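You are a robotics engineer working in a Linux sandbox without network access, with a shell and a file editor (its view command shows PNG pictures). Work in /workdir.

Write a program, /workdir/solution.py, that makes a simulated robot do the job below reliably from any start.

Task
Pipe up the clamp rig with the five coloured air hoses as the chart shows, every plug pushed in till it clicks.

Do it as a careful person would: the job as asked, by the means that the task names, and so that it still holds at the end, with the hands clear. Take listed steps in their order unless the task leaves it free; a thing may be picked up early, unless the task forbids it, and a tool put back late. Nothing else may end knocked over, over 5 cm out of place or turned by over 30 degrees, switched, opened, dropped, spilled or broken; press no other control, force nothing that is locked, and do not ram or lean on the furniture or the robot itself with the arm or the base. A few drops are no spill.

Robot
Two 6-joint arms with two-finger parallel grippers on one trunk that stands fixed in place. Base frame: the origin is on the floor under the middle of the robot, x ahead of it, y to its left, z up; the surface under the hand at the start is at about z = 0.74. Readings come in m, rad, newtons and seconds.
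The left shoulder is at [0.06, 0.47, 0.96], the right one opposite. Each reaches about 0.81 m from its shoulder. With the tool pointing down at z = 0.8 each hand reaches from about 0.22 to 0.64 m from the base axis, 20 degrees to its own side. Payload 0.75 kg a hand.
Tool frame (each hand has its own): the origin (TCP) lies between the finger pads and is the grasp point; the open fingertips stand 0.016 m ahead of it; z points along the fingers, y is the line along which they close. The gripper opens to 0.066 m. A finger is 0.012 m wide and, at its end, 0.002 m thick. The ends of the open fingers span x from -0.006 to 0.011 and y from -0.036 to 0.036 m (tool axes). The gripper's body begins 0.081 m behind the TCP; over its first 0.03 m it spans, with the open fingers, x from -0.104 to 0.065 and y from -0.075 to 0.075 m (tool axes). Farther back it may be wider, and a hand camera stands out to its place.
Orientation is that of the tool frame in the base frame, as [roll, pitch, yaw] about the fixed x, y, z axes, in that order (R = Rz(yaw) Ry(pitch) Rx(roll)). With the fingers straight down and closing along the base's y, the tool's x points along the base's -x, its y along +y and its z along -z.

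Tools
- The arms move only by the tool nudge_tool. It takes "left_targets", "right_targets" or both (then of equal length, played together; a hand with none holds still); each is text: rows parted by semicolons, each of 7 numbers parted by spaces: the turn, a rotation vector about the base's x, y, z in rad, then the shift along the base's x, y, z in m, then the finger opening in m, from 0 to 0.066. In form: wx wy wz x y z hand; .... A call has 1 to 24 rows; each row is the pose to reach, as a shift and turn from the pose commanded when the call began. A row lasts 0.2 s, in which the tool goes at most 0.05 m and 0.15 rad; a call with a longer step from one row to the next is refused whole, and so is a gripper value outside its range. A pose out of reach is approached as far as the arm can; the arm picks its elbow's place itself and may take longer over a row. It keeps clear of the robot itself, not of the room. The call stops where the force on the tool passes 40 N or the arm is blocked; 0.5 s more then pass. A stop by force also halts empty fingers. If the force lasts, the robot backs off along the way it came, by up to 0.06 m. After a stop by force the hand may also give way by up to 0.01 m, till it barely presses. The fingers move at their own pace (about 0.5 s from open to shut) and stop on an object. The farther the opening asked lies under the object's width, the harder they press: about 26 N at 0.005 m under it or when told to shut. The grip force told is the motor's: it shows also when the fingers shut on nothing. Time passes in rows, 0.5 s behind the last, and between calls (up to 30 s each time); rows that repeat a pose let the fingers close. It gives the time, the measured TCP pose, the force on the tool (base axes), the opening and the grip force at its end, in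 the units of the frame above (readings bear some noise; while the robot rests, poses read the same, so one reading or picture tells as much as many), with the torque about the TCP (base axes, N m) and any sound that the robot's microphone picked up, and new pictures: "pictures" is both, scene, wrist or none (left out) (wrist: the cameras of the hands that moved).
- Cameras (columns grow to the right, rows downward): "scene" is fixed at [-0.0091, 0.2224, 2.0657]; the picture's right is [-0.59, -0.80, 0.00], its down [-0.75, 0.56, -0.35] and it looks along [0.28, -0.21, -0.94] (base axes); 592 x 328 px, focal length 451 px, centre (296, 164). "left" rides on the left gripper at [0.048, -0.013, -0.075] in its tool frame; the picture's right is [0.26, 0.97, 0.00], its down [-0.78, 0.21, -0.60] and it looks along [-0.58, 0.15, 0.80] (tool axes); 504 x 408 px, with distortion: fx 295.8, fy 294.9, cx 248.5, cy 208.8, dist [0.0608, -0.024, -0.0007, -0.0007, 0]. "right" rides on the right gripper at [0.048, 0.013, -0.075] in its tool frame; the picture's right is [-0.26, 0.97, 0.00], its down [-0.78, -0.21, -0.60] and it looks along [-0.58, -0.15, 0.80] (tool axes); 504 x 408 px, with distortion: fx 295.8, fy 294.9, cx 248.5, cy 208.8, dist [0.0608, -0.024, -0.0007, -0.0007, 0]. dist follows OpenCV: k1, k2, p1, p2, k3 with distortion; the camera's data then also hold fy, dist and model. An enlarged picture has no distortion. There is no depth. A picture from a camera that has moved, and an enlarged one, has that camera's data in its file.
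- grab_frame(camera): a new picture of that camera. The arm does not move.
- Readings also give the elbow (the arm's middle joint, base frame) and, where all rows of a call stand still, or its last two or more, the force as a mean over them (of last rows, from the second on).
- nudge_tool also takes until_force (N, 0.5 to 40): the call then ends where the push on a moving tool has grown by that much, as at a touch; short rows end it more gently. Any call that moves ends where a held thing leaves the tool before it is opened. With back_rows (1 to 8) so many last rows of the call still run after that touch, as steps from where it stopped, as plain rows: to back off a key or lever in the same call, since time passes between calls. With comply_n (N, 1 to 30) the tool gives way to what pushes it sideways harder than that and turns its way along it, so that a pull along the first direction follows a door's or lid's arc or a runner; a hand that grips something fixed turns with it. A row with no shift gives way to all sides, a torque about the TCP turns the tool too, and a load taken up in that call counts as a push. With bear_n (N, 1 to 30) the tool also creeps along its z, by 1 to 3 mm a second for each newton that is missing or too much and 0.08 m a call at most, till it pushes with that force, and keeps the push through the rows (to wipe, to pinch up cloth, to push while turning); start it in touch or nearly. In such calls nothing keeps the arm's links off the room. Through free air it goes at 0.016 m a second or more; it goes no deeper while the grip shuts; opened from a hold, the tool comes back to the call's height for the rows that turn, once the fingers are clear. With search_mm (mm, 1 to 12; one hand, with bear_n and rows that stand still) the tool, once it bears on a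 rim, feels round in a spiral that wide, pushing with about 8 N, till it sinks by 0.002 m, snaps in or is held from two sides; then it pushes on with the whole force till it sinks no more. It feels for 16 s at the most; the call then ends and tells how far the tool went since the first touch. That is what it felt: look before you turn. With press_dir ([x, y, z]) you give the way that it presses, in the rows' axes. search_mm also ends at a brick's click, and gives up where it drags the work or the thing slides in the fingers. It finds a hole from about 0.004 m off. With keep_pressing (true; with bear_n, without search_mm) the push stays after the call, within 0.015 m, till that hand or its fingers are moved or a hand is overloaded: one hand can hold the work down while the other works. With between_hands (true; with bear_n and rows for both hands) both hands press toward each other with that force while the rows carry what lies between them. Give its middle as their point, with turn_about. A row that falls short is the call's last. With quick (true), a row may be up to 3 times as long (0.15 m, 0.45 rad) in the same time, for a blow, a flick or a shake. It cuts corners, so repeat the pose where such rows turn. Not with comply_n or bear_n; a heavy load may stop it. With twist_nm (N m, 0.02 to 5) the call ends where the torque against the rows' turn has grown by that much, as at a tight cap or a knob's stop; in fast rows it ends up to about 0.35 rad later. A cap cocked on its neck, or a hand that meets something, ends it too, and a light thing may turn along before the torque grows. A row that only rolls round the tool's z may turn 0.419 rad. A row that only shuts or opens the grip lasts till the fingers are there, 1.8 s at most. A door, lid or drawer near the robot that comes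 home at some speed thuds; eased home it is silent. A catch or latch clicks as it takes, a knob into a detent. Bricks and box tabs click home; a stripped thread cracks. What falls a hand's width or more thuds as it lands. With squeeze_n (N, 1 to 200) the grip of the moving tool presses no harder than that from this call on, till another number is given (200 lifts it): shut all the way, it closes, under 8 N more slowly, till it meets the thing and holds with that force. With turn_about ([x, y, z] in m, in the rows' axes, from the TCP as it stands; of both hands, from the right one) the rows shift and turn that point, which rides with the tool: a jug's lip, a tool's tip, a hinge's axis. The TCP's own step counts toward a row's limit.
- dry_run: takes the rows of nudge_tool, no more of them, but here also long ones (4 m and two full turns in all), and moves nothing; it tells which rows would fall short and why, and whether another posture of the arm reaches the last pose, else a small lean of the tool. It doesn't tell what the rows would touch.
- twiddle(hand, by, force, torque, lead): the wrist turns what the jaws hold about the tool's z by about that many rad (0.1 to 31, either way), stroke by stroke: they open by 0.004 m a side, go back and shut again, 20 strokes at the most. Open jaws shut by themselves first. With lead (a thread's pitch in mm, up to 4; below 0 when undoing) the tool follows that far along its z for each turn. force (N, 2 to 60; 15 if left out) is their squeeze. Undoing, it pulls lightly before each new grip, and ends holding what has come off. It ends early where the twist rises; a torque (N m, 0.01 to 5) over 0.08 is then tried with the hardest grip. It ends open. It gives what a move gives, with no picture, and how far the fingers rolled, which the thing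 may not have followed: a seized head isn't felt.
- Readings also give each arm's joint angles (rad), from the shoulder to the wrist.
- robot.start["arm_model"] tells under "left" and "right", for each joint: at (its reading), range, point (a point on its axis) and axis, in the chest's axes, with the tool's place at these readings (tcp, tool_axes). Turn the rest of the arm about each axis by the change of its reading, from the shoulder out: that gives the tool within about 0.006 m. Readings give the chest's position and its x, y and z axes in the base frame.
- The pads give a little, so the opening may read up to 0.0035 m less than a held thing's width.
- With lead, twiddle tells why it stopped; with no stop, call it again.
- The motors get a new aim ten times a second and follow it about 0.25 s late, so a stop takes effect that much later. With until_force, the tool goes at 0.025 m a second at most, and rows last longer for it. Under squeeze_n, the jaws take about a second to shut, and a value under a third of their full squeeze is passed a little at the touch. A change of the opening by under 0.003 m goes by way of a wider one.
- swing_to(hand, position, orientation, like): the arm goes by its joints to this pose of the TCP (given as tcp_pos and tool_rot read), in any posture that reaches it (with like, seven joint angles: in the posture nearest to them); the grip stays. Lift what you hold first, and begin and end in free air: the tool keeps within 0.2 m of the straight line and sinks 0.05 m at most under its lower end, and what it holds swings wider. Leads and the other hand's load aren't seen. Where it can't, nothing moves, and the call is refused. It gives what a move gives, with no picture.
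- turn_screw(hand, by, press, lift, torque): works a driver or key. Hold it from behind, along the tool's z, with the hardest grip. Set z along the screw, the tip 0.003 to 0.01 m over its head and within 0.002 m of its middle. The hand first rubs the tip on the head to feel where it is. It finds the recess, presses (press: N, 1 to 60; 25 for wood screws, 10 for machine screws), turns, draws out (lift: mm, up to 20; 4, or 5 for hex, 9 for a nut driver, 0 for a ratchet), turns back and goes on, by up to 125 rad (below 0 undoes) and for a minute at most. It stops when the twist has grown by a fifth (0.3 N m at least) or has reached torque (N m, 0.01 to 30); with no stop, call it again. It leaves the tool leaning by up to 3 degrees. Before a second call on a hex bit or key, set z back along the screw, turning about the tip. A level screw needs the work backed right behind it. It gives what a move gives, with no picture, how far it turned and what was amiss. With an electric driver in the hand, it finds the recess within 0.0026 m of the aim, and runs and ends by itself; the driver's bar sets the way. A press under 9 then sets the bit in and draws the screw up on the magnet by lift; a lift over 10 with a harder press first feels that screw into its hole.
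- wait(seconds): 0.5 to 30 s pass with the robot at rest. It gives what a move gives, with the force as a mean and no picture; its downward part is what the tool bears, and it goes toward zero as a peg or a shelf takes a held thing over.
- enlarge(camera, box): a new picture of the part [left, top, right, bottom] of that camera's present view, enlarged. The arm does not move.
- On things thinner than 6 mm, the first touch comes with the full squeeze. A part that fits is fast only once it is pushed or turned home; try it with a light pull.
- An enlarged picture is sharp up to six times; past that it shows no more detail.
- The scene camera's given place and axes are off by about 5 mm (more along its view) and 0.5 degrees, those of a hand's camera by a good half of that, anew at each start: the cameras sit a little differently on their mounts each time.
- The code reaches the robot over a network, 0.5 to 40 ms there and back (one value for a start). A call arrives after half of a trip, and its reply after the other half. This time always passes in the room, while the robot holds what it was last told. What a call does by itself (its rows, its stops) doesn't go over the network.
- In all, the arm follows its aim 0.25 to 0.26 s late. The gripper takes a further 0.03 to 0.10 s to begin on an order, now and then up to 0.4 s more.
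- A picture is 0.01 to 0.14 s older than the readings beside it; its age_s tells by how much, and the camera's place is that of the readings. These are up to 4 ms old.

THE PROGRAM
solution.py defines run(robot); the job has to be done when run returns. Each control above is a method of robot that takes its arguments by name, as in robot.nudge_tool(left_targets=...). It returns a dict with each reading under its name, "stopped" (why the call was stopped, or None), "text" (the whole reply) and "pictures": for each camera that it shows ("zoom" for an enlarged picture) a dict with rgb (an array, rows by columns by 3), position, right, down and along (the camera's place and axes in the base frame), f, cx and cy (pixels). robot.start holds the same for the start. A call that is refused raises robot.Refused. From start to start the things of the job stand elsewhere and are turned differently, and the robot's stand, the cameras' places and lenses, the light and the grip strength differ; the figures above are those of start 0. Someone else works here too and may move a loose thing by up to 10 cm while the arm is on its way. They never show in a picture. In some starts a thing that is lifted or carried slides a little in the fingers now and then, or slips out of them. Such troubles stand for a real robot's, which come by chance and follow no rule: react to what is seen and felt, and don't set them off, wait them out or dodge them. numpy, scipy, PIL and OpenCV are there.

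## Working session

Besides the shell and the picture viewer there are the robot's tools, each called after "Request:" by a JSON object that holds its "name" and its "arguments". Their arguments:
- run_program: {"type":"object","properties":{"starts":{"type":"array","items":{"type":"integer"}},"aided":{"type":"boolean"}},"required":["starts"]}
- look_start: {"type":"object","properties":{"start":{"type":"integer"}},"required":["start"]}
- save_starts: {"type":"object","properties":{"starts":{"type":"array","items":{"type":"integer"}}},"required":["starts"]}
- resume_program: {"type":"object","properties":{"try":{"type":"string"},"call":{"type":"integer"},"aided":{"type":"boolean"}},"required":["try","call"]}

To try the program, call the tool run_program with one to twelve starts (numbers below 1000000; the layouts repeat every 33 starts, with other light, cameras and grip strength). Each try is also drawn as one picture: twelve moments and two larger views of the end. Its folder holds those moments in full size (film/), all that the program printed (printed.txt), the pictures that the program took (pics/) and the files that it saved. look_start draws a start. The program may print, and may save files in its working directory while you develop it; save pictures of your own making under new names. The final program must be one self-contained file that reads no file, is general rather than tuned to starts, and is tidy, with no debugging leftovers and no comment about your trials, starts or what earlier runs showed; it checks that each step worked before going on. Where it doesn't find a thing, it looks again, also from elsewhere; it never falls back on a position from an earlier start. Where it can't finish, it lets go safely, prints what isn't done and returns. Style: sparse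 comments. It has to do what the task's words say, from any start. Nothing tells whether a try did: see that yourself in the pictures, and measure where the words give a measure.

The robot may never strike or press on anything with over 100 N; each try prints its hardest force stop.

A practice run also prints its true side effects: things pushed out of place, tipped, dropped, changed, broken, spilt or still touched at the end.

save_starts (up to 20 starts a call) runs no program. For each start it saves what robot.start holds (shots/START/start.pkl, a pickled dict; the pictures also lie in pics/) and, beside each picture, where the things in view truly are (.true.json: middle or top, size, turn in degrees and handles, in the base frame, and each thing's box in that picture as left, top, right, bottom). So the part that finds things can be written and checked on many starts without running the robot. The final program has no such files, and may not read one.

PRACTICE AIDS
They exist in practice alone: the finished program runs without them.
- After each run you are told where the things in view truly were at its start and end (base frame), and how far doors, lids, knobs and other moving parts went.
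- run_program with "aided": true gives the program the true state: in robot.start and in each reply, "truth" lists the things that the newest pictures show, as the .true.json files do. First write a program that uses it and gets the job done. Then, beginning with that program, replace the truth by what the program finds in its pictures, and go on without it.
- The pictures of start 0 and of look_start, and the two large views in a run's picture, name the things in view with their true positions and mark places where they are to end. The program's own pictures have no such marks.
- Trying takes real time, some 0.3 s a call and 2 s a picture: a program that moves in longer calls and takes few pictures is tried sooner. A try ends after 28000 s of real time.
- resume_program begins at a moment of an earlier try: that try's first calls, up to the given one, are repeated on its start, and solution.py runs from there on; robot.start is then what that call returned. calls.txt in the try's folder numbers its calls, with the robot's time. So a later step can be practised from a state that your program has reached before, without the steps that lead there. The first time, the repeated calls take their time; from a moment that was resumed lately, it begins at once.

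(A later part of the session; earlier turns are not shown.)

```bash
cd /workdir; cat src/c_motion.py src/d_plugs.py
```

```text
# ---------------------------------------------------------------- moving

WIDE = 0.066


class Halt(Exception):
    """A step didn't work out."""


class NoWay(Halt):
    """A move wasn't begun, as no free way was found."""


class BadGrip(Halt):
    """The plug sits in this arm's fingers in a way that is of no use."""

    def __init__(self, arm):
        super().__init__(f"the plug sits badly in the {arm.hand} hand")
        self.arm = arm


class Arm:
    """One arm. Its joints stick within a band round their command; the band is learnt and made up for."""

    def __init__(self, station, hand):
        self.station, self.hand = station, hand
        self.band = np.array([0.0025, 0.017, 0.008, 0.003, 0.003, 0.003])
        self.sag = np.array([0.0, -0.014, 0.0, 0.0, -0.012, 0.0])
        self.opening = min(WIDE, self.width)
        self.command = self.read() + self.sag
        self.held = None

    def reading(self, name):
        return self.station.state[f"{self.hand}_{name}"]

    @property
    def width(self):
        return self.reading("width")

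    @property
    def error(self):
        return self.station.cal.error[self.hand]

    def read(self):
        q = np.array(self.reading("joint angles"))[[0, 1, 3, 4, 5, 6]]
        R = Rotation.from_euler("xyz", self.reading("tool_rot")).as_matrix()
        exact = ik(self.hand, np.array(self.reading("tcp_pos")), R, -0.1, 0.0)
        return exact if exact is not None and q[4] > 0.2 and norm(exact - q) < 0.05 else q

    def pose_at(self, q):
        p, R = fk(self.hand, q + self.error[:6])
        return p + R @ self.error[12:], R

    def pose(self):
        return self.pose_at(self.read())

    def solve(self, p, R, margin=0.06, slack=0.008):
        """The joint readings at which the fingers truly have this pose."""
        q = ik(self.hand, p - R @ self.error[12:], R, -0.1, slack)
        if q is None:
            return None
        q = q - self.error[:6]
        return q if np.all(q > Q_LOW + margin) and np.all(q < Q_HIGH - margin) else None

    def reach(self, p, R):
        q = self.solve(p, R, 0.02, 0.003)
        if q is None:
            raise NoWay(f"the {self.hand} arm can't reach that far")
        return q

    def line(self, p, R, step=0.02, start=None):
        """Joint waypoints of a straight move; None if part of it is out of reach."""
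        p0, R0 = self.pose() if start is None else start
        spin = turn_of(R @ R0.T)
        n = max(1, int(np.ceil(max(norm(p - p0) / step, norm(spin) / (step * 5)))))
        path = [self.solve(p0 + (p - p0) * k / n, turn(spin * k / n) @ R0, 0.01, 0.002) for k in range(1, n + 1)]
        return None if any(q is None for q in path) else path

    def commands(self, path):
        """Commands that lead the joints along this path in spite of their stickiness, and how each ends up loaded."""
        q = self.read()
        load = np.clip((self.command - q - self.sag) / self.band, -1, 1)
        out = []
        for goal in path:
            load = np.clip(load + (goal - q) / 0.0012, -1, 1)
            q = goal
            out.append(goal + self.sag + load * self.band)
        return out

    def learn(self, before, path):
        q = self.read()
        lag = self.command - q
        last = path[-1] - (path[-2] if len(path) > 1 else before)
        moved = (np.abs(last) > 0.002) & ((q - before) * last > 0) & (np.abs(q - before) > 0.0015)
        self.sag = np.where(moved, lag - np.sign(last) * self.band, np.clip(self.sag, lag - self.band, lag + self.band))

    def rebase(self):
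        self.command = self.read() + self.sag

    def follow(self, path, opening=None, **options):
        return self.station.follow({self: path}, {self: opening}, **options)

    def move(self, p, R=None, opening=None, step=0.02, **options):
        path = self.line(p, self.pose()[1] if R is None else R, step)
        if path is None:
            raise Halt(f"the {self.hand} arm can't reach that far")
        return self.follow(path, opening, **options)

    def press(self, q, extra, learn=False):
        """One step toward q, with the joints' commands that much farther on so as to bear a load."""
        sag = self.sag
        self.sag = sag + extra
        try:
            return self.follow([q])
        finally:
            self.sag = self.sag - extra if learn else sag

    def settle(self, p, R, within=0.001, step=0.01, tries=4):
        """Moves to a pose and corrects till the readings are this near to it."""
        for k in range(tries + 1):
            p1, R1 = self.pose()
            miss = norm(p1 - p) + 0.02 * norm(turn_of(R1 @ R.T))
            if miss < within or k == tries:
                return miss
            self.move(p, R, step=step)

    def grip(self, opening, rows=2, **options):
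        self.opening = opening
        return self.station.act("nudge_tool", **{f"{self.hand}_targets": ";".join([f"0 0 0 0 0 0 {opening:.4f}"] * rows)}, **options)

    def sight(self, q=None):
        """What the camera covers at these joint angles, without a new picture."""
        view = copy.copy(self.lens)
        view.q, view.key = self.read() if q is None else q, None
        return view

    def look(self, at=None, zoom=1.0):
        """A picture from this hand; with zoom, an enlargement round the point `at`."""
        station = self.station
        if zoom > 1:
            whole = self.sight()
            half = whole.size / zoom / 2
            middle = np.clip(whole.project(at), half, whole.size - half)
            box = [int(x) for x in (*(middle - half), *(middle + half))]
            pic = station.act("enlarge", camera=self.hand, box=box)["pictures"]["zoom"]
        else:
            pic = station.act("grab_frame", camera=self.hand)["pictures"][self.hand]
        return View(station.cal, self.hand, pic, self.read(), self.width, station.gain[self.hand])

    def aimed(self, eye, target, up, pitch=0.0):
        """The tool pose that puts the camera at `eye`, with `target` that far (rad) above the picture's middle."""
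        offset, C = self.station.cal.mount[self.hand]
        W = frame(target - eye, np.cross(target - eye, up))
        W = turn(-pitch * W[:, 0]) @ W
        R = W @ C.T
        return eye - R @ offset, R


class Station:
    """The robot with what is known of it."""

    def __init__(self, robot):
        self.robot, self.state = robot, robot.start
        self.cal = Calibration()
        self.gain = {hand: np.ones(3, np.float32) for hand in HANDS}
        self.arms = {hand: Arm(self, hand) for hand in HANDS}
        for hand, arm in self.arms.items():
            pic = robot.start["pictures"].get(hand) or self.act("grab_frame", camera=hand)["pictures"][hand]
            arm.lens = View(self.cal, hand, pic, arm.read(), arm.width)

    def act(self, name, **arguments):
        try:
            reply = getattr(self.robot, name)(**arguments)
        except self.robot.Refused as refusal:
            raise Halt(f"{name} was refused: {refusal}") from None
        if "left_tcp_pos" in reply:
            self.state = reply
        return reply

    def follow(self, paths, openings=None, may_stop=False, **options):
        """Plays joint paths on one or both arms. Raises Halt at a stop, unless one is expected."""
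        count = max(len(path) for path in paths.values())
        before = {arm: arm.read() for arm in paths}
        tracks = {}
        for arm, path in paths.items():
            if openings and openings.get(arm) is not None:
                arm.opening = openings[arm]
            tracks[arm] = np.array([arm.command] + arm.commands(path))

        def at(arm, s):
            track = tracks[arm]
            x = s * (len(track) - 1)
            i = min(int(x), len(track) - 2)
            return track[i] + (x - i) * (track[i + 1] - track[i])

        def too_long(s0, s1):
            ends = [(fk(arm.hand, at(arm, s0)), fk(arm.hand, at(arm, s1))) for arm in paths]
            return max(max(norm(a[0] - b[0]) / 0.047, norm(turn_of(a[1] @ b[1].T)) / 0.14) for a, b in ends)

        marks = []
        for k in range(count):
            parts = int(too_long(k / count, (k + 1) / count) * 1.05) + 1
            marks += [(k + (i + 1) / parts) / count for i in range(parts)]
        for first in range(0, len(marks), 24):
            chunk, targets = marks[first:first + 24], {}
            for arm in paths:
                p0, R0 = fk(arm.hand, arm.command)
                poses = [fk(arm.hand, at(arm, s)) for s in chunk]
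                targets[f"{arm.hand}_targets"] = ";".join(
                    " ".join(f"{x:.5f}" for x in (*turn_of(R @ R0.T), *(p - p0), arm.opening)) for p, R in poses)
            reply = self.act("nudge_tool", **targets, **options)
            if reply["stopped"]:
                for arm in paths:
                    arm.rebase()
                if may_stop:
                    return reply
                raise Halt(f"a move was stopped: {reply['stopped']}")
            for arm in paths:
                arm.command = at(arm, chunk[-1])
        for arm, path in paths.items():
            arm.learn(before[arm], path)
        return reply


def joint_line(q0, q1, step=0.12):
    n = int(np.abs(q1 - q0).max() / step) + 1
    return [q0 + (q1 - q0) * k / n for k in range(1, n + 1)]


# ---------------------------------------------------------------- finding plugs

PAINT = {"red": (198, 70, 65), "blue": (60, 113, 218), "yellow": (222, 184, 56), "green": (65, 155, 90),
         "white": (238, 232, 225)}

# A plug along its axis, from its middle toward the tip (m), and its radii.
TIP, SHOULDER, NUT, TAIL, BOOT = 0.020, 0.008, -0.002, -0.020, -0.0283
STEM_R, BODY_R, BOOT_R, HOSE_R = 0.00365, 0.0073, 0.00465, 0.003


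class Plug:
    def __init__(self, centre, axis, score=0.0):
        self.centre, self.axis, self.score = np.asarray(centre, float), unit(axis), score

    def at(self, along):
        return self.centre + along * self.axis

    def placed(self, p, R):
        """From the frame with this pose to the room's."""
        return Plug(p + R @ self.centre, R @ self.axis, self.score)

    def within(self, p, R):
        return Plug((self.centre - p) @ R, self.axis @ R, self.score)


def tone(rgb):
    """Log brightness and two numbers for the hue, scaled so that 1 is a plain difference."""
    rgb = np.asarray(rgb, np.float32)
    top = rgb.max(-1) + 12
    r, g, b = np.moveaxis(rgb, -1, 0)
    return np.stack([np.log(top) / 0.3, (r - (g + b) / 2) / top / 0.16, 0.866 * (g - b) / top / 0.16], -1)


def paint(tones, colour):
    """How well these tones fit a hose colour, 0 to 1."""
    hue = tone(PAINT[colour])[1:]
    if colour == "white":
        return np.exp(-((tones[..., 1:] - hue) ** 2).sum(-1) / 1.2) * np.clip((tones[..., 0] - 13.6) / 1.5, 0, 1)
    along = tones[..., 1:] @ hue / (hue @ hue)
    across = tones[..., 1:] @ [-hue[1], hue[0]] / (hue @ hue) / np.maximum(along, 0.1)
    return np.clip(along * 1.6 - 0.25, 0, 1) * np.exp(-(across / 0.24) ** 2)


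def tones_of(view):
    if view.tones is None:
        view.tones = tone(cv2.GaussianBlur(view.rgb, (0, 0), 0.6))
    return view.tones


def facing(centres, axes, eye):
    """For each plug: its axis, its side, its front toward the eye, and the axis as the eye sees it."""
    sight = unit(eye - centres)
    side = unit(np.cross(axes, sight))
    return np.stack([axes, side, np.cross(side, axes), np.cross(sight, side)], -2)


def patches():
    def row(along, across, radius=0.0):
        return [(t, a, np.sqrt(max(radius ** 2 - a * a, 0)), 0) for t in along for a in across]

    groups = {"body": row((-0.005, -0.011, -0.017), (-0.004, 0, 0.004), BODY_R),
              "beside": row((-0.006, -0.016), (-0.0105, 0.0105)) + row((-0.025,), (-0.008, 0.008)),
              "boot": row((-0.0243,), (-0.002, 0.002), 0.0035), "nut": row((0.003,), (-0.005, 0, 0.005), BODY_R),
              "hose": row((-0.033,), (0,))}
    ends = np.cumsum([len(g) for g in groups.values()])
    return np.concatenate(list(groups.values())), {k: slice(e - len(g), e) for (k, g), e in zip(groups.items(), ends)}


def outline():
    """Stretches of a plug's outline: points, outward normals, weights, and what lies inside."""
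    k = np.linspace(0, 1, 5)[:, None]
    stretches = []
    for t0, r0, t1, r1, weight, kind in ((-0.004, BODY_R, -0.010, BODY_R, 1.0, "body"), (-0.012, BODY_R, -0.018, BODY_R, 1.0, "body"),
                                         (-0.0225, 0.00425, -0.027, 0.00355, 0.6, "boot"), (0.011, STEM_R, 0.016, STEM_R, 0.7, "steel")):
        for s in (-1, 1):
            stretches.append(((1 - k) * [t0, s * r0, 0, 0] + k * [t1, s * r1, 0, 0], 0 * k + [0, s, 0, 0], weight, kind))
    for t, r, a0, a1, way in ((NUT, BODY_R, 0.6, 1.4, 1), (NUT, BODY_R, 1.74, 2.54, 1), (TAIL, BOOT_R, 0.9, 2.24, -1), (BOOT, HOSE_R, 0.9, 2.24, 1)):
        a = a0 + k * (a1 - a0)
        stretches.append((np.c_[0 * k + t, r * np.cos(a), r * np.sin(a), 0 * k], 0 * k + [0, 0, 0, way], 1.0, "paint"))
    a = 1.1 + k * 0.94
    normals = np.c_[0 * k, np.cos(a), 0 * k, np.sin(a)]
    stretches.append((normals * STEM_R + [TIP - STEM_R, 0, 0, 0], normals, 0.6, "steel"))
    return [np.array(x) for x in zip(*stretches)]


PATCHES, PATCH = patches()
EDGES, EDGE_NORMALS, EDGE_WEIGHTS, EDGE_KINDS = outline()
TAIL_EDGE = 10


def contrast(inner, outer, colour):
    """How strongly each stretch of the outline stands out in the way it should."""
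    step = (inner - outer) / (np.maximum(inner, outer).max(-1, keepdims=True) + 25)
    hue = unit(np.ones(3) if colour == "white" else PAINT[colour] - np.mean(PAINT[colour]))
    painted, plain = step @ hue * (1.0 if colour == "white" else 1.7), np.linalg.norm(step, axis=-1)
    body = plain if colour == "white" else painted
    return np.select([EDGE_KINDS == "paint", EDGE_KINDS == "body", EDGE_KINDS == "boot"], [painted, body, -1.7 * step.mean(-1)], plain)


def edge_points(view, centres, axes):
    basis = facing(centres, axes, view.eye)[:, None]
    points = centres[:, None, None] + EDGES @ basis
    hidden = ((view.eye - centres) * axes).sum(-1) > 0
    points[:, TAIL_EDGE] += (hidden * (BODY_R - BOOT_R))[:, None, None] * basis[:, :, 2]
    return points, EDGE_NORMALS @ basis


def patch_score(view, colour, centres, axes):
    """How much the areas where these plugs would lie look like a plug, about 0 to 1."""
    pixels = view.project(centres[:, None] + PATCHES @ facing(centres, axes, view.eye))
    tones = sample(tones_of(view), pixels)
    body = tones[:, PATCH["body"]].mean(1)
    alike = np.exp(-0.5 * (((tones - body[:, None]) * [0.8, 1, 1]) ** 2).sum(-1))
    part = {name: alike[:, at].mean(1) for name, at in PATCH.items()}
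    dark = np.clip((body[:, 0] - tones[:, PATCH["boot"], 0].mean(1)) / 2.5, 0, 1)
    shape = part["body"] * (0.3 + 0.7 * dark) * (1 - 0.6 * part["beside"]) * (1 - 0.6 * part["nut"]) * (0.7 + 0.3 * part["hose"])
    return paint(body, colour) * shape * view.inside(pixels[:, PATCH["body"]]).all(1)


def edge_score(view, colour, centres, axes, spread):
    points, normals = edge_points(view, centres, axes)
    spread = max(spread, 0.9 * np.median(view.depth(centres)) / view.f[0])
    inner, outer = (view.sample(points + way * spread * normals).mean(2) for way in (-1, 1))
    return np.tanh(np.maximum(contrast(inner, outer, colour), 0) ** 0.7 * 1.5) @ EDGE_WEIGHTS / EDGE_WEIGHTS.sum()


def plug_score(views, colour, centres, axes, spread=None):
    scores = np.array([patch_score(v, colour, centres, axes) for v in views])
    if spread:
        scores = np.sqrt(scores) * np.array([edge_score(v, colour, centres, axes, spread) for v in views])
    return scores.mean(0)


def improve(views, colour, plug, shift=0.003, swing=0.2, rounds=12, count=220):
    """The best-looking pose near this one, by a narrowing random search."""
    rng = np.random.default_rng(0)
    across = frame(plug.axis, plug.axis[[1, 2, 0]] + [0.3, -0.2, 0.1])[:, :2].T
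    middle = plug.at(-0.011)
    mean, cov = np.zeros(5), np.diag(np.array([shift] * 3 + [swing] * 2) ** 2)
    for k in range(rounds):
        x = np.vstack([mean, rng.multivariate_normal(mean, cov, count)])
        axes = unit(plug.axis + x[:, 3:] @ across)
        centres = middle + x[:, :3] + 0.011 * axes
        score = plug_score(views, colour, centres, axes, max(0.0005, 0.0018 * 0.8 ** k))
        best = x[np.argsort(-score)[:count // 8]]
        cov = 0.3 * cov + 0.7 * (best - mean).T @ (best - mean) / len(best)
        mean = best.mean(0)
    i = score.argmax()
    return Plug(centres[i], axes[i], score[i])


def polish(views, colour, plug, prior=None):
    """Least-squares fit of the outline to the nearest edges; `prior` gives further residuals for a plug."""
    for reach in (0.0012, 0.0007):
        sights = []
        for view in views:
            points, normals = (x[0] for x in edge_points(view, plug.centre[None], plug.axis[None]))
            pixel = view.depth(plug.centre) / view.f[0]
            if pixel <= 0:
                continue
            step = max(0.0001, pixel / 2)
            offsets = np.arange(-int(max(reach / step, 4)) - 2, int(max(reach / step, 4)) + 3) * step
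            profile = view.sample(points + offsets[:, None, None, None] * normals).mean(2)
            level = profile.max(-1, keepdims=True)
            slope = contrast(profile[:-4], profile[4:], colour)
            slope *= (np.maximum(level[:-4], level[4:])[..., 0] + 25) / (level.mean(0)[:, 0] + 25)
            weighted = slope * np.exp(-0.5 * (offsets[2:-2, None] / offsets[-3]) ** 2)
            for j, i in enumerate(weighted.argmax(0)):
                if 0 < i < len(slope) - 1 and slope[i, j] > 0.03 and view.inside(view.project(points[j])).all():
                    found = offsets[i + 2] + step * peak_offset(slope[i - 1:i + 2, j])
                    at = view.project(points[j] + found * normals[j])
                    way = unit(view.project(points[j] + (found + pixel) * normals[j]) - at)
                    sigma = (0.3 + 0.00006 / pixel) * (1 + 0.08 / slope[i, j]) / EDGE_WEIGHTS[j]
                    sights.append((view, j, at, way / sigma, pixel))
        start, across = plug, frame(plug.axis, plug.axis[[1, 2, 0]] + [0.3, -0.2, 0.1])[:, :2].T

        def moved(x):
            return Plug(start.centre + x[:3], start.axis + x[3:5] @ across, start.score)

        def residuals(x):
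            p, out = moved(x), [x[:3] / 0.004, x[3:5] / 0.15, x[5:] / 0.0002]
            for view, swell in zip(views, x[5:]):
                points, normals = (e[0] for e in edge_points(view, p.centre[None], p.axis[None]))
                points[:4] += swell * normals[:4]
                pixels = view.project(points)
                out.append([((pixels[j] - at) * way).sum(1).mean() for v, j, at, way, _ in sights if v is view])
            return np.concatenate(out + ([prior(p)] if prior else []))

        plug = moved(least_squares(residuals, np.zeros(5 + len(views)), loss="cauchy", f_scale=1.5,
                                   x_scale=[0.001] * 3 + [0.03] * 2 + [0.0002] * len(views), max_nfev=15).x)
    return plug


def anchors(view, colour, depth, count=10):
    """Pixels that may be the middle of a plug's body or of its boot, each with that place along the plug."""
    tones, scale = tones_of(view), view.f[0] / depth
    painted = paint(tones, colour).astype(np.float32)

    def blob(image, radius):
        return cv2.GaussianBlur(image, (0, 0), radius * scale) - cv2.GaussianBlur(image, (0, 0), 2.2 * radius * scale)

    near = cv2.GaussianBlur(painted, (0, 0), 0.008 * scale)
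    bodies = blob(painted * tones[..., 0] if colour == "white" else painted, 0.0048)
    for response, along in ((bodies, -0.011), (np.minimum(-blob(tones[..., 0], 0.0025), 1.5) * near, -0.0243)):
        size = int(0.012 * scale) | 1
        v, u = np.nonzero((response == cv2.dilate(response, np.ones((size, size)))) & (response > 0.03))
        for i in np.argsort(-response[v, u])[:count * (4 if colour == "white" else 1)]:
            yield np.array([u[i], v[i]], float), along


def find_plugs(views, colour, low, high, keep=4):
    """The plugs of this colour that the pictures show in the box from `low` to `high`, the clearest first."""
    low, high = np.asarray(low, float), np.asarray(high, float)
    leads = []
    angles = np.linspace(0, 2 * np.pi, 30, endpoint=False)
    for view in views:
        depth = np.clip(view.depth((low + high) / 2), 0.09, 0.4)
        for pixel, along in anchors(view, colour, depth):
            ray = view.rays([pixel])[0]
            points = view.eye + np.arange(0.06, 0.6, 0.003)[:, None] * ray
            points = points[np.all((points > low) & (points < high), axis=1)]
            if not len(points):
                continue
            x, y, _ = frame(ray, view.pose()[1][:, 0]).T
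            flat = np.cos(angles)[:, None] * x + np.sin(angles)[:, None] * y
            tries = np.array([(p, unit(f + t * ray), f) for p in points[np.linspace(0, len(points) - 1, 3).astype(int)]
                              for f in flat for t in (-0.7, 0.0, 0.7)])
            score = patch_score(view, colour, tries[:, 0] - along * tries[:, 1], tries[:, 1])
            leads.append((score.max(), points, tries[score.argmax(), 2], ray, along))
    rough = []
    for _, points, flat, ray, along in sorted(leads, key=lambda lead: -lead[0])[:8 * keep]:
        axes = np.tile([unit(flat + t * ray) for t in np.tan(np.linspace(-1.0, 1.0, 9))], (len(points), 1))
        centres = np.repeat(points, 9, axis=0) - along * axes
        score = plug_score(views, colour, centres, axes, 0.002)
        rough.append(Plug(centres[score.argmax()], axes[score.argmax()], score.max()))
    plugs = distinct([improve(views, colour, plug) for plug in distinct(rough, 0.007)[:keep]])
    return [plug for plug in plugs if plug.score > 0.15]


def distinct(plugs, gap=0.012):
    kept = []
    for plug in sorted(plugs, key=lambda p: -p.score):
        if all(norm(plug.at(-0.011) - other.at(-0.011)) > gap for other in kept):
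            kept.append(plug)
    return kept
```

```bash
cd /workdir; cat src/e_plan.py src/f_survey.py
```

```text
# ---------------------------------------------------------------- planning

# The rig's parts in its own frame (mm, from corner to corner).
RIG_PARTS = np.array([[(-37, -118, -40), (18, 119, 0)], [(-139, 46, -40), (-94, 144, 0)], [(-139, -99, -40), (-94, 0, 0)],
                      [(-36, 156, -40), (18, 204, 10)], [(-158, -143, -52), (41, 214, -40)], [(18, -100, -40), (43, 100, -2)],
                      [(-129, -143, -40), (-105, 190, -8)], [(18, 165, -52), (110, 195, 0)]]) / 1000
HOSE_LENGTH = 0.33
GRIP_AT = -0.0105
SLANT = np.radians(50)
DOWN = np.diag([-1.0, 1.0, -1.0])


def park_pose(hand):
    return np.array([0.30, -0.40 * MIRROR[hand], 1.06]), DOWN


def lattice(xs, ys, zs):
    return np.array(list(itertools.product(xs, ys, zs)), float) / 1000


HAND_BODY = np.vstack([lattice((-30, 0, 30), range(-75, 76, 25), (-81, -110)), lattice((48, 65), (-22, 0, 22), (-68, -95)),
                       lattice((-97, -65), (-25, 0, 25), (-98,)), lattice((-104, -70), (-25, 25), (-118, -150)),
                       lattice((-35, 35), (-40, 40), (-150, -200))])


def finger_points(opening):
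    return np.array([(x, side * y, 0.016 - back) for back in (0, 0.012, 0.026, 0.042, 0.06, 0.08) for side in (-1, 1)
                     for x in (-0.0021 - 0.33 * min(back, 0.06), 0.0079 + 0.22 * min(back, 0.06))
                     for y in (opening / 2, opening / 2 + 0.002 + 0.42 * min(back, 0.06))])


def body(arm, q, opening=None):
    """Balls that cover an arm from the elbow on: middles and radii."""
    elbow, wrist, p, R = chain(arm.hand, q + arm.error[:6])
    local = np.vstack([finger_points(max(arm.opening, 0.015) if opening is None else opening), HAND_BODY])
    forearm = np.linspace(elbow, wrist, 7)
    return (np.vstack([p + (local + arm.error[12:]) @ R.T, forearm]),
            np.r_[np.clip(0.08 * (0.016 - local[:, 2]), 0, 0.006), np.full(len(forearm), 0.04)])


def box_gap(points, boxes):
    over = np.maximum(boxes[:, 0] - points[:, None], points[:, None] - boxes[:, 1])
    return (np.linalg.norm(np.maximum(over, 0), axis=-1) + np.minimum(over.max(-1), 0)).min(1)


def ball_gap(a, b):
    return float((cdist(a[0], b[0]) - a[1][:, None] - b[1]).min())


def grasp_pose(plug, side, slant, depth=0.011):
    """The tool pose for gripping a plug from this side, the fingers slanting toward its tip."""
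    side = unit(side - plug.axis * (side @ plug.axis))
    R = frame(plug.axis * np.cos(slant) - side * np.sin(slant), plug.axis)
    return plug.at(GRIP_AT) - R @ [0.003, 0, depth], R


def upright_pose(held, tip, lean):
    """The tool pose that stands a held plug tip down at this point, the hand leaning toward the bearing `lean`."""
    R = frame(-UP, -heading(lean)) @ frame(held.axis, UP).T
    return tip - R @ held.at(TIP), R


def nominal_hold(slant=SLANT):
    axis = np.array([np.sin(slant), 0, np.cos(slant)])
    return Plug([0.003, 0, 0.010] - GRIP_AT * axis, axis)


def awkward(hand, q):
    """A cost for postures near a straight wrist, a straight elbow or a joint's end."""
    ends = np.minimum(q - Q_LOW, Q_HIGH - q).min()
    return 8 * max(0, 0.4 - q[4]) + 3 * max(0, 0.6 - q[2]) + 5 * max(0, 0.25 - ends)


class Room:
    """What the arms have to keep clear of, and the ways round it."""

    def __init__(self, station):
        self.station, self.cal = station, station.cal
        self.seated = {}
        self.chart = None

    def gap(self, balls):
        """The least distance to anything hard."""
        points, radii = balls
        gaps = points[:, 2] - TABLE
        if self.cal.rig is not None:
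            local = (points - self.cal.to_world(np.zeros(3))) @ rot_z(self.cal.rig[2])
            plugs = [[PORTS[name] - [0.007, 0.007, 0], PORTS[name] + [0.007, 0.007, 0.034]] for name in self.seated]
            gaps = np.minimum(gaps, box_gap(local, np.array([*RIG_PARTS, *plugs])))
        if self.chart is not None:
            gaps = np.minimum(gaps, self.chart.gap(points))
        return float((gaps - radii).min())

    def arches(self):
        """Points along the hoses that are plugged in at both ends."""
        points = [np.array([[0, 0, 9.0]])]
        s = np.linspace(0, np.pi, 15)[:, None]
        for a, b in itertools.combinations(self.seated, 2):
            if self.seated[a] == self.seated[b]:
                a, b = self.cal.port(a), self.cal.port(b)
                points.append(a + (b - a) * (1 - np.cos(s)) / 2 + UP * (0.036 + (HOSE_LENGTH - 0.5 * norm(b - a)) / 2 * np.sin(s)))
        return np.vstack(points)

    def brush(self, balls):
        """A cost for coming near the hoses on the rig."""
        return float(np.maximum(0.03 - (cdist(balls[0], self.arches()) - balls[1][:, None]).min(0), 0).sum()) * 30

    def leans(self, arm, held, port):
        """The bearings toward which this hand can lean to put a plug in this port, with their costs, best first."""
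        socket, options = self.cal.port(port), []
        home = np.arctan2(*(shoulder(arm.hand) - socket)[1::-1])
        for lean in home + np.radians(np.arange(-80, 81, 5)):
            poses = [upright_pose(held, socket + height * UP, lean) for height in (-0.014, 0.05)]
            qs = [arm.solve(*pose) for pose in poses]
            if any(q is None or q[4] < 0.2 for q in qs):
                continue
            balls = body(arm, qs[0], 0.028)
            gap = self.gap(balls)
            if gap > 0:
                sight = np.linspace(socket, arm.sight(qs[0]).eye, 8)[1:] + 0.008 * UP
                hidden = any(cdist(sight[:, :2], self.cal.port(name)[None, :2]).min() < 0.018 for name in self.seated)
                cost = (max(awkward(arm.hand, q) for q in qs) + self.brush(balls) + 100 * max(0, 0.008 - gap) + 3 * hidden
                        + 0.3 * abs(lean - home))
                options.append((cost, lean))
        return sorted(options)

    def grasps(self, arm, plug, opening=0.026):
        """The ways in which this hand can grip a plug: (cost, side, slant), best first."""
        others = [body(other, other.read()) for other in self.station.arms.values() if other is not arm]
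        across = frame(plug.axis, UP if abs(plug.axis[2]) < 0.9 else heading(0))
        options = []
        for roll, slant in itertools.product(np.radians(np.arange(0, 360, 10)), SLANT + np.radians([0, -6, 7, 14])):
            side = across @ heading(roll)
            p, R = grasp_pose(plug, side, slant)
            qs = [arm.solve(p - back * R[:, 2], R) for back in (0, 0.07)]
            if any(q is None or q[4] < 0.2 for q in qs) or R[2, 2] > 0.1:
                continue
            balls = [body(arm, q, opening) for q in qs]
            gap = min(self.gap((b[0][8:], b[1][8:])) for b in balls)
            apart = min(ball_gap(b, other) for b in balls for other in others)
            if gap > 0 and self.gap(balls[0]) > -0.003 and apart > 0.02:
                cost = (max(awkward(arm.hand, q) for q in qs) + self.brush(balls[0]) + 100 * max(0, 0.006 - gap)
                        + 3 * abs(slant - SLANT) + 2 * (across[2, 0] - side[2]) * across[2, 0] + 20 * max(0, 0.05 - apart))
                options.append((cost, side, slant))
        return sorted(options, key=lambda option: option[0])

    def lifted(self, arm, q, height):
        """The same tool pose higher up, drawn in toward the shoulder as far as need be."""
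        p, R = arm.pose_at(q)
        inward = unit((shoulder(arm.hand) - p) * [1, 1, 0])
        for k in range(8):
            high = arm.solve(p + height * UP + 0.02 * k * inward, R)
            if high is not None and high[4] > 0.2:
                return high
        return q

    def travel(self, goals, opening=None, floor=0.0):
        """Takes one or both arms to these joint angles by the best of a few ways; `floor` is the least tool height."""
        arms = self.station.arms.values()
        starts = {arm: arm.read() for arm in arms}
        ends = {**starts, **goals}
        width = {arm: max(arm.opening, opening or 0.015) if arm in goals else None for arm in arms}

        def measure(qs):
            balls = {arm: body(arm, qs[arm], width[arm]) for arm in arms}
            tools = [arm.pose_at(qs[arm])[0] for arm in arms]
            slack = HOSE_LENGTH - 0.04 - norm(tools[0] - tools[1]) if all(arm.held for arm in arms) else 1.0
            return (np.array([min(self.gap(balls[arm]) for arm in goals) - 0.015, ball_gap(*balls.values()) - 0.03, slack,
                              min(arm.pose_at(qs[arm])[0][2] for arm in goals) - floor]),
                    sum(self.brush(balls[arm]) for arm in goals))

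        least = np.minimum(np.minimum(measure(starts)[0], measure(ends)[0]) - 0.003, 0)
        ways = []
        for up, down, parked in itertools.product((0, 0.08, 0.18), (0, 0.08, 0.18), (False, True)):
            if parked and any(arm.held for arm in goals):
                continue
            stops = [starts, {a: self.lifted(a, starts[a], up) for a in goals} if up else None,
                     {a: a.solve(*park_pose(a.hand)) for a in goals} if parked else None,
                     {a: self.lifted(a, goals[a], down) for a in goals} if down else None, ends]
            stops = [{**starts, **stop} for stop in stops if stop]
            way = []
            for a, b in zip(stops, stops[1:]):
                count = int(max(np.abs((b[arm] - a[arm]) * [1.6, 1.6, 1.6, 1, 1, 0.8]).max() for arm in goals) / 0.11) + 1
                way += [{arm: a[arm] + (b[arm] - a[arm]) * (k + 1) / count for arm in arms} for k in range(count)]
            ways.append(way)
        best, best_cost = None, np.inf
        for way in sorted(ways, key=len):
            cost = 0.15 * len(way)
            for qs in way:
                if cost >= best_cost:
                    break
                margins, brush = measure(qs)
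                cost += brush if np.all(margins >= least) else np.inf
            if cost < best_cost:
                best, best_cost = way, cost
        if best is None:
            raise NoWay("there is no free way for the arm")
        self.station.follow({arm: [qs[arm] for qs in best] for arm in goals}, {arm: opening for arm in goals})

# ---------------------------------------------------------------- first look round

def white_balance(views):
    pixels = np.concatenate([v.rgb[::6, ::6].reshape(-1, 3) for v in views])
    level = pixels.mean(1)
    plain = pixels[(level > np.percentile(level, 45)) & (np.ptp(pixels, axis=1) < 0.35 * level)]
    return (150 / np.median(plain, axis=0)).astype(np.float32)


def calibrate(station):
    """Finds the rig, and from pictures of its sockets the errors of both arms and cameras."""
    cal = station.cal
    for arm in station.arms.values():
        arm.move(arm.pose()[0] * [1, 1, 0] + [0, 0, 1.06], opening=WIDE, step=0.04)
        arm.follow(joint_line(arm.read(), arm.solve(*park_pose(arm.hand))))
    for hand, arm in station.arms.items():
        side, views = -MIRROR[hand], []
        for guess in ([cal.to_world([-0.05, 0.03, 0])] if cal.rig is not None else []) + [
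                np.array([x, y, PORT_Z]) for x in (0.46, 0.38, 0.54) for y in (-0.03, 0.08, -0.14)]:
            q = arm.solve(*arm.aimed(guess + [-0.14, 0.06 * side, 0.30], guess, -UP, 0.42))
            if q is None:
                continue
            arm.follow(joint_line(arm.read(), q))
            views.append(arm.look())
            station.gain[hand] = station.gain[hand] * white_balance(views[-1:])
            views[-1].rgb *= white_balance(views[-1:])
            match = match_rig(views[-1])
            if match:
                break
        else:
            raise Halt("the rig wasn't found")
        if cal.rig is None:
            cal.rig = match[0]
        cal.marks.append((views[-1], SOCKETS[match[1]], match[2], 1.0, False))
        cal.fit()
        middle = cal.to_world([-0.05, 0.03, 0])
        for bearing, height, away, roll in ((190, 0.20, 0.13, -1.0), (150, 0.17, 0.19, -0.5), (100, 0.17, 0.19, 0.0),
                                            (120, 0.20, 0.13, 0.9), (170, 0.20, 0.15, 1.1)):
            eye = middle + away * heading(np.radians(bearing) * side) + height * UP
            q = arm.solve(*arm.aimed(eye, middle, turn(unit(middle - eye) * roll * side) @ -UP, 0.3), 0.1)
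            if q is not None and q[4] > 0.2:
                arm.follow(joint_line(arm.read(), q))
                views.append(arm.look())
                match = match_rig(views[-1])
                if match:
                    cal.marks.append((views[-1], SOCKETS[match[1]], match[2], 1.0, False))
                else:
                    note_sockets(views[-1], 0.012)
                cal.fit()
        cal.marks = [m for m in cal.marks if m[0].hand != hand]
        for view in views:
            note_sockets(view)
        note_fingertips(views)
        cal.fit()
        arm.follow(joint_line(arm.read(), arm.solve(*park_pose(hand))))
```

```bash
cd /workdir; cat src/g_job.py
```

```text
# ---------------------------------------------------------------- the job

HOLD_RANGE = 0.0105, 0.0195
JOINT_GIVE = 1 / np.array([43.0, 230, 227, 10, 37, 10])


class Job:
    def __init__(self, robot):
        self.station = Station(robot)
        self.cal, self.arms = self.station.cal, self.station.arms
        self.room = Room(self.station)
        self.overview = []

    def other(self, arm):
        return next(a for a in self.arms.values() if a is not arm)

    def park(self, arm):
        self.room.travel({arm: arm.solve(*park_pose(arm.hand))}, WIDE)

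    # Looking for loose plugs

    def look_from(self, arm, target, eyes, up, pitch=0.2):
        """A picture of `target` from the first of these places that the camera can reach; or None."""
        for eye in eyes:
            q = arm.solve(*arm.aimed(eye, target, up, pitch), 0.1)
            if q is None or q[4] < 0.2:
                continue
            balls = body(arm, q, WIDE)
            other = self.other(arm)
            if self.room.gap(balls) > 0.02 and not self.room.brush(balls) and ball_gap(balls, body(other, other.read())) > 0.035:
                try:
                    self.room.travel({arm: q}, WIDE)
                except NoWay:
                    continue
                return arm.look()
        return None

    def look_down(self, arm, target, height, slope=0.0):
        outward = unit((target - shoulder(arm.hand)) * [1, 1, 0])
        aside = np.cross(UP, outward) * slope
        eyes = [target + h * (UP + aside + k * outward) for h in (height, height + 0.06) for k in (0.1, -0.2, -0.5, -0.8)]
        return self.look_from(arm, target, eyes, -outward)

    def survey(self):
        self.overview = []
        for hand, ys in (("left", (0.45, 0.2)), ("right", (-0.45, -0.25, -0.03))):
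            arm = self.arms[hand]
            self.overview += [self.look_down(arm, np.array([0.36 if abs(y) > 0.1 else 0.29, y, TABLE]), 0.3) for y in ys]
            self.park(arm)
        self.overview = [view for view in self.overview if view]

    def locate(self, colour):
        """The loose plugs of one hose, each seen from two near places."""
        low, high = [0.1, -0.8, TABLE + 0.002], [0.75, 0.8, TABLE + 0.02]
        leads = distinct([plug for view in self.overview for plug in find_plugs([view], colour, low, high)], 0.06)
        for lead in leads[:3]:
            arm = min(self.arms.values(), key=lambda a: norm(shoulder(a.hand) - lead.centre))
            views = [self.look_down(arm, lead.centre, 0.2, slope) for slope in (-0.25, 0.25)]
            views = [view for view in views if view]
            plugs = find_plugs(views, colour, lead.centre - [0.15, 0.15, 0.02], lead.centre + [0.15, 0.15, 0.08]) if views else []
            plugs = [polish(views, colour, plug) for plug in plugs if plug.score > max(0.35, 0.65 * plugs[0].score)]
            if plugs:
                return plugs[:2]
            self.park(arm)
        self.overview = []
        raise Halt(f"no loose {colour} plug was found")

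    # Gripping

    def refind(self, views, colour, plug):
        found = improve(views, colour, plug, 0.003, 0.1)
        if found.score < 0.42:
            near = find_plugs(views[-1:], colour, plug.centre - 0.035, plug.centre + 0.035)
            near = [p for p in near if p.score > 0.35 and p.axis @ plug.axis > 0.8 and norm(p.centre - plug.centre) < 0.03]
            if not near:
                raise Halt(f"the {colour} plug is no longer where it was")
            del views[:-1]
            found = min(near, key=lambda p: norm(p.centre - plug.centre))
        return polish(views, colour, found)

    def take(self, arm, colour, plug, side, slant, neighbour=None):
        """Grips a plug, looking twice on the way in."""
        opening, shift = 0.028, np.zeros(3)
        if neighbour is not None:
            y = grasp_pose(plug, side, slant)[1][:, 1]
            apart = (neighbour.centre - plug.centre) @ y
            if abs(apart) < 0.034 and norm(neighbour.centre - plug.centre) < 0.05:
                opening = 0.024
                shift = y * np.sign(apart) * min(0, max(abs(apart) / 2, 0.0085) - 0.013)
        depth = 0.011 if self.room.gap((plug.centre[None], 0)) < 0.014 else 0.009
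        views = []
        for back, zoom in ((0.07, 1), (0.03, 2)):
            p, R = grasp_pose(plug, side, slant, depth)
            if views:
                arm.move(p + shift - back * R[:, 2], R, step=0.012)
            else:
                self.room.travel({arm: arm.reach(p + shift - back * R[:, 2], R)}, opening)
            views.append(arm.look(plug.at(-0.008), zoom))
            plug = self.refind(views, colour, plug)
        p, R = grasp_pose(plug, side, slant, depth)
        arm.move(p + shift - 0.012 * R[:, 2], R, step=0.008)
        arm.settle(p + shift, R, 0.0015, 0.005, 2)
        held = plug.within(*arm.pose())
        arm.grip(0.0, 4)
        arm.held = Plug(held.centre * [1, 0, 1], held.axis * [1, 0, 1])
        self.check_grip(arm)

    def check_grip(self, arm):
        if not HOLD_RANGE[0] < arm.width < HOLD_RANGE[1]:
            raise Halt(f"the {arm.hand} hand holds no plug")

    def gauge_held(self, arm, colour):
        """Measures how the plug sits between the fingers; returns how far its tip has moved there."""
        self.check_grip(arm)
        view = arm.look(arm.held.placed(*arm.pose()).at(-0.004), 2.2)
        p, R = view.pose()[2:]
        plug = improve([view], colour, arm.held.placed(p, R), 0.0012, 0.04)
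        if plug.score < 0.4:
            wide = arm.look()
            plug = improve([view, wide], colour, plug, 0.005, 0.2, 16, 400)
        if plug.score < 0.25:
            raise Halt(f"the {colour} plug isn't seen in the {arm.hand} hand")
        plug = polish([view], colour, plug, lambda x: [(x.at(GRIP_AT) - p) @ R[:, 1] / 0.001, x.axis @ R[:, 1] / 0.03])
        before, arm.held = arm.held, plug.within(p, R)
        return norm(arm.held.at(TIP) - before.at(TIP))

    def fetch(self, colour):
        if not self.overview:
            self.survey()
        plugs = self.locate(colour)
        options = [(cost + norm(shoulder(arm.hand) - plug.centre) - plug.score, arm, plug, side, slant)
                   for arm in self.arms.values() for plug in plugs for cost, side, slant in self.room.grasps(arm, plug)[:1]]
        if not options:
            raise Halt(f"neither {colour} plug can be gripped")
        _, arm, plug, side, slant = min(options, key=lambda option: option[0])
        self.park(self.other(arm))
        self.take(arm, colour, plug, side, slant, next((p for p in plugs if p is not plug), None))
        p, R = arm.pose()
        arm.move(p + 0.03 * UP, R, step=0.008)
        self.gauge_held(arm, colour)
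        self.room.travel({arm: self.room.lifted(arm, arm.read(), 0.33 - p[2] + TABLE)})

    def hand_over(self, holder, colour, ports):
        """One hand dangles the hose, and the other grips the plug that hangs from it."""
        taker, s = self.other(holder), MIRROR[holder.hand]
        outward = heading(np.radians(65) * s)
        p = np.array([0.23, -0.14 * s, 1.14])
        self.room.travel({holder: holder.reach(p, frame(-UP - 0.15 * outward, -outward))}, floor=1.06)
        self.station.act("wait", seconds=1.5)
        self.gauge_held(holder, colour)
        guess = p + 0.09 * outward - 0.24 * UP
        views = []
        for bearings in ((135, 120, 150), (85, 100, 70)):
            eyes = [guess + d * heading(np.radians(b) * s) + 0.06 * UP for d in (0.23, 0.27) for b in bearings]
            views.append(self.look_from(taker, guess, eyes, -UP, 0.12))
        views = [view for view in views if view]
        plugs = find_plugs(views, colour, guess - [0.13, 0.13, 0.12], guess + [0.13, 0.13, 0.15]) if views else []
        plugs = [plug for plug in plugs if plug.axis[2] < -0.4 and plug.score > 0.25]
        if not plugs:
            raise Halt(f"the hanging {colour} plug wasn't found")
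        plug = polish(views, colour, plugs[0])
        options = self.room.grasps(taker, plug)
        if not options:
            raise Halt(f"the hanging {colour} plug can't be gripped")
        _, side, slant = min(options, key=lambda o: o[0] + 0.5 * angle_between(o[1], heading(np.radians(100) * s)))
        self.take(taker, colour, plug, side, slant)
        self.gauge_held(taker, colour)

    # Plugging in

    def share(self, ports):
        """Which holding hand takes which port, and how it leans there; the right hand comes first."""
        holders = [arm for arm in reversed(self.arms.values()) if arm.held]
        plans = []
        for order in itertools.permutations(ports, len(holders)):
            leans = [self.room.leans(arm, arm.held, port) for arm, port in zip(holders, order)]
            if all(leans):
                crossed = len(order) > 1 and PORTS[order[0]][1] > PORTS[order[1]][1]
                plans.append((sum(lean[0][0] for lean in leans) + 2 * crossed, [(a, p, x[0][1]) for a, p, x in zip(holders, order, leans)]))
        if not plans:
            raise BadGrip(holders[-1])
        return min(plans, key=lambda plan: plan[0])[1]

    def waiting_place(self, arm, port, lean, partner):
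        """Joint angles at which the second hand holds its plug near its port, clear of the first hand's work."""
        first, first_port, first_lean = partner
        socket = self.cal.port(first_port)
        p, R = upright_pose(first.held, socket, first_lean)
        busy = [body(first, q, 0.03) for q in (first.solve(p + d, R) for d in (-0.012 * UP, 0.05 * UP, -0.08 * R[:, 2])) if q is not None]
        options = []
        for away, bearing, height in itertools.product((0, 0.03, 0.06, 0.09, 0.12), (-0.6, 0, 0.6), (0.06, 0.11)):
            tip = self.cal.port(port) + away * heading(lean + bearing) + height * UP
            q = arm.solve(*upright_pose(arm.held, tip, lean))
            if q is not None and q[4] > 0.2:
                balls = body(arm, q)
                apart = min(ball_gap(balls, b) for b in busy)
                if apart > 0.025 and self.room.gap(balls) > 0.015 and norm(tip - socket) < HOSE_LENGTH - 0.07:
                    options.append((norm(tip - socket) * 5 + 30 * max(0, 0.05 - apart) + self.room.brush(balls), q))
        if not options:
            raise Halt("the hands are in each other's way")
        return min(options, key=lambda option: option[0])[1]

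    def insert(self, colour, ports):
        plan = self.share(ports)
        arm, port, lean = plan[0]
        socket = self.cal.port(port)
        goals = {arm: arm.reach(*upright_pose(arm.held, socket + 0.05 * UP, lean))}
        if len(plan) > 1:
            goals[plan[1][0]] = self.waiting_place(*plan[1], plan[0])
        self.room.travel(goals)
        for attempt in range(4):
            socket = self.line_up(arm, colour, socket, lean)
            if self.push(arm, socket, lean):
                break
            arm.rebase()
            arm.move(arm.pose()[0] + 0.035 * UP, step=0.008)
        else:
            raise Halt(f"the {colour} plug didn't click into port {port}")
        self.let_go(arm)
        self.room.seated[port] = colour
        self.park(arm)

    def line_up(self, arm, colour, socket, lean):
        """Brings the tip to just over the socket; returns the socket's place as this hand sees it."""
        self.gauge_held(arm, colour)
        for height in (0.028, 0.011):
            arm.move(*upright_pose(arm.held, socket + height * UP, lean), step=0.006)
            if height > 0.02 and self.gauge_held(arm, colour) > 0.001:
                self.gauge_held(arm, colour)
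            seen = gauge_socket(arm.look(socket, 3.5), socket)
            socket = socket if seen is None else seen
        return socket

    def push(self, arm, socket, lean):
        """Lowers the plug in small steps, pressing harder where it stands still, till it snaps in."""
        force = 0.0
        for _ in range(24):
            height = arm.held.placed(*arm.pose()).at(TIP)[2] - socket[2]
            q = arm.reach(*upright_pose(arm.held, socket + (height - 0.0025) * UP, lean))
            reply = arm.press(q, JOINT_GIVE * (jacobian(arm.hand, q)[2] * -force), height > 0.002)
            if "snap" in (reply.get("heard") or ""):
                return True
            self.check_grip(arm)
            now = arm.held.placed(*arm.pose()).at(TIP)[2] - socket[2]
            if height - now < 0.0008:
                force += 3
            if force > (9 if now > -0.004 else 24) or now < -0.021:
                break
        return False

    def let_go(self, arm):
        arm.press(arm.read(), 0.0)
        arm.held = None
        arm.grip(0.028)
        p, R = arm.pose()
        arm.move(p - 0.08 * R[:, 2], R, step=0.012)

    def pipe(self, colour, ports):
        while True:
            todo = [port for port in ports if port not in self.room.seated]
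            holders = [arm for arm in self.arms.values() if arm.held]
            if not todo:
                return
            if len(holders) == len(todo):
                self.insert(colour, todo)
            elif holders:
                self.hand_over(holders[0], colour, todo)
            else:
                self.fetch(colour)
```

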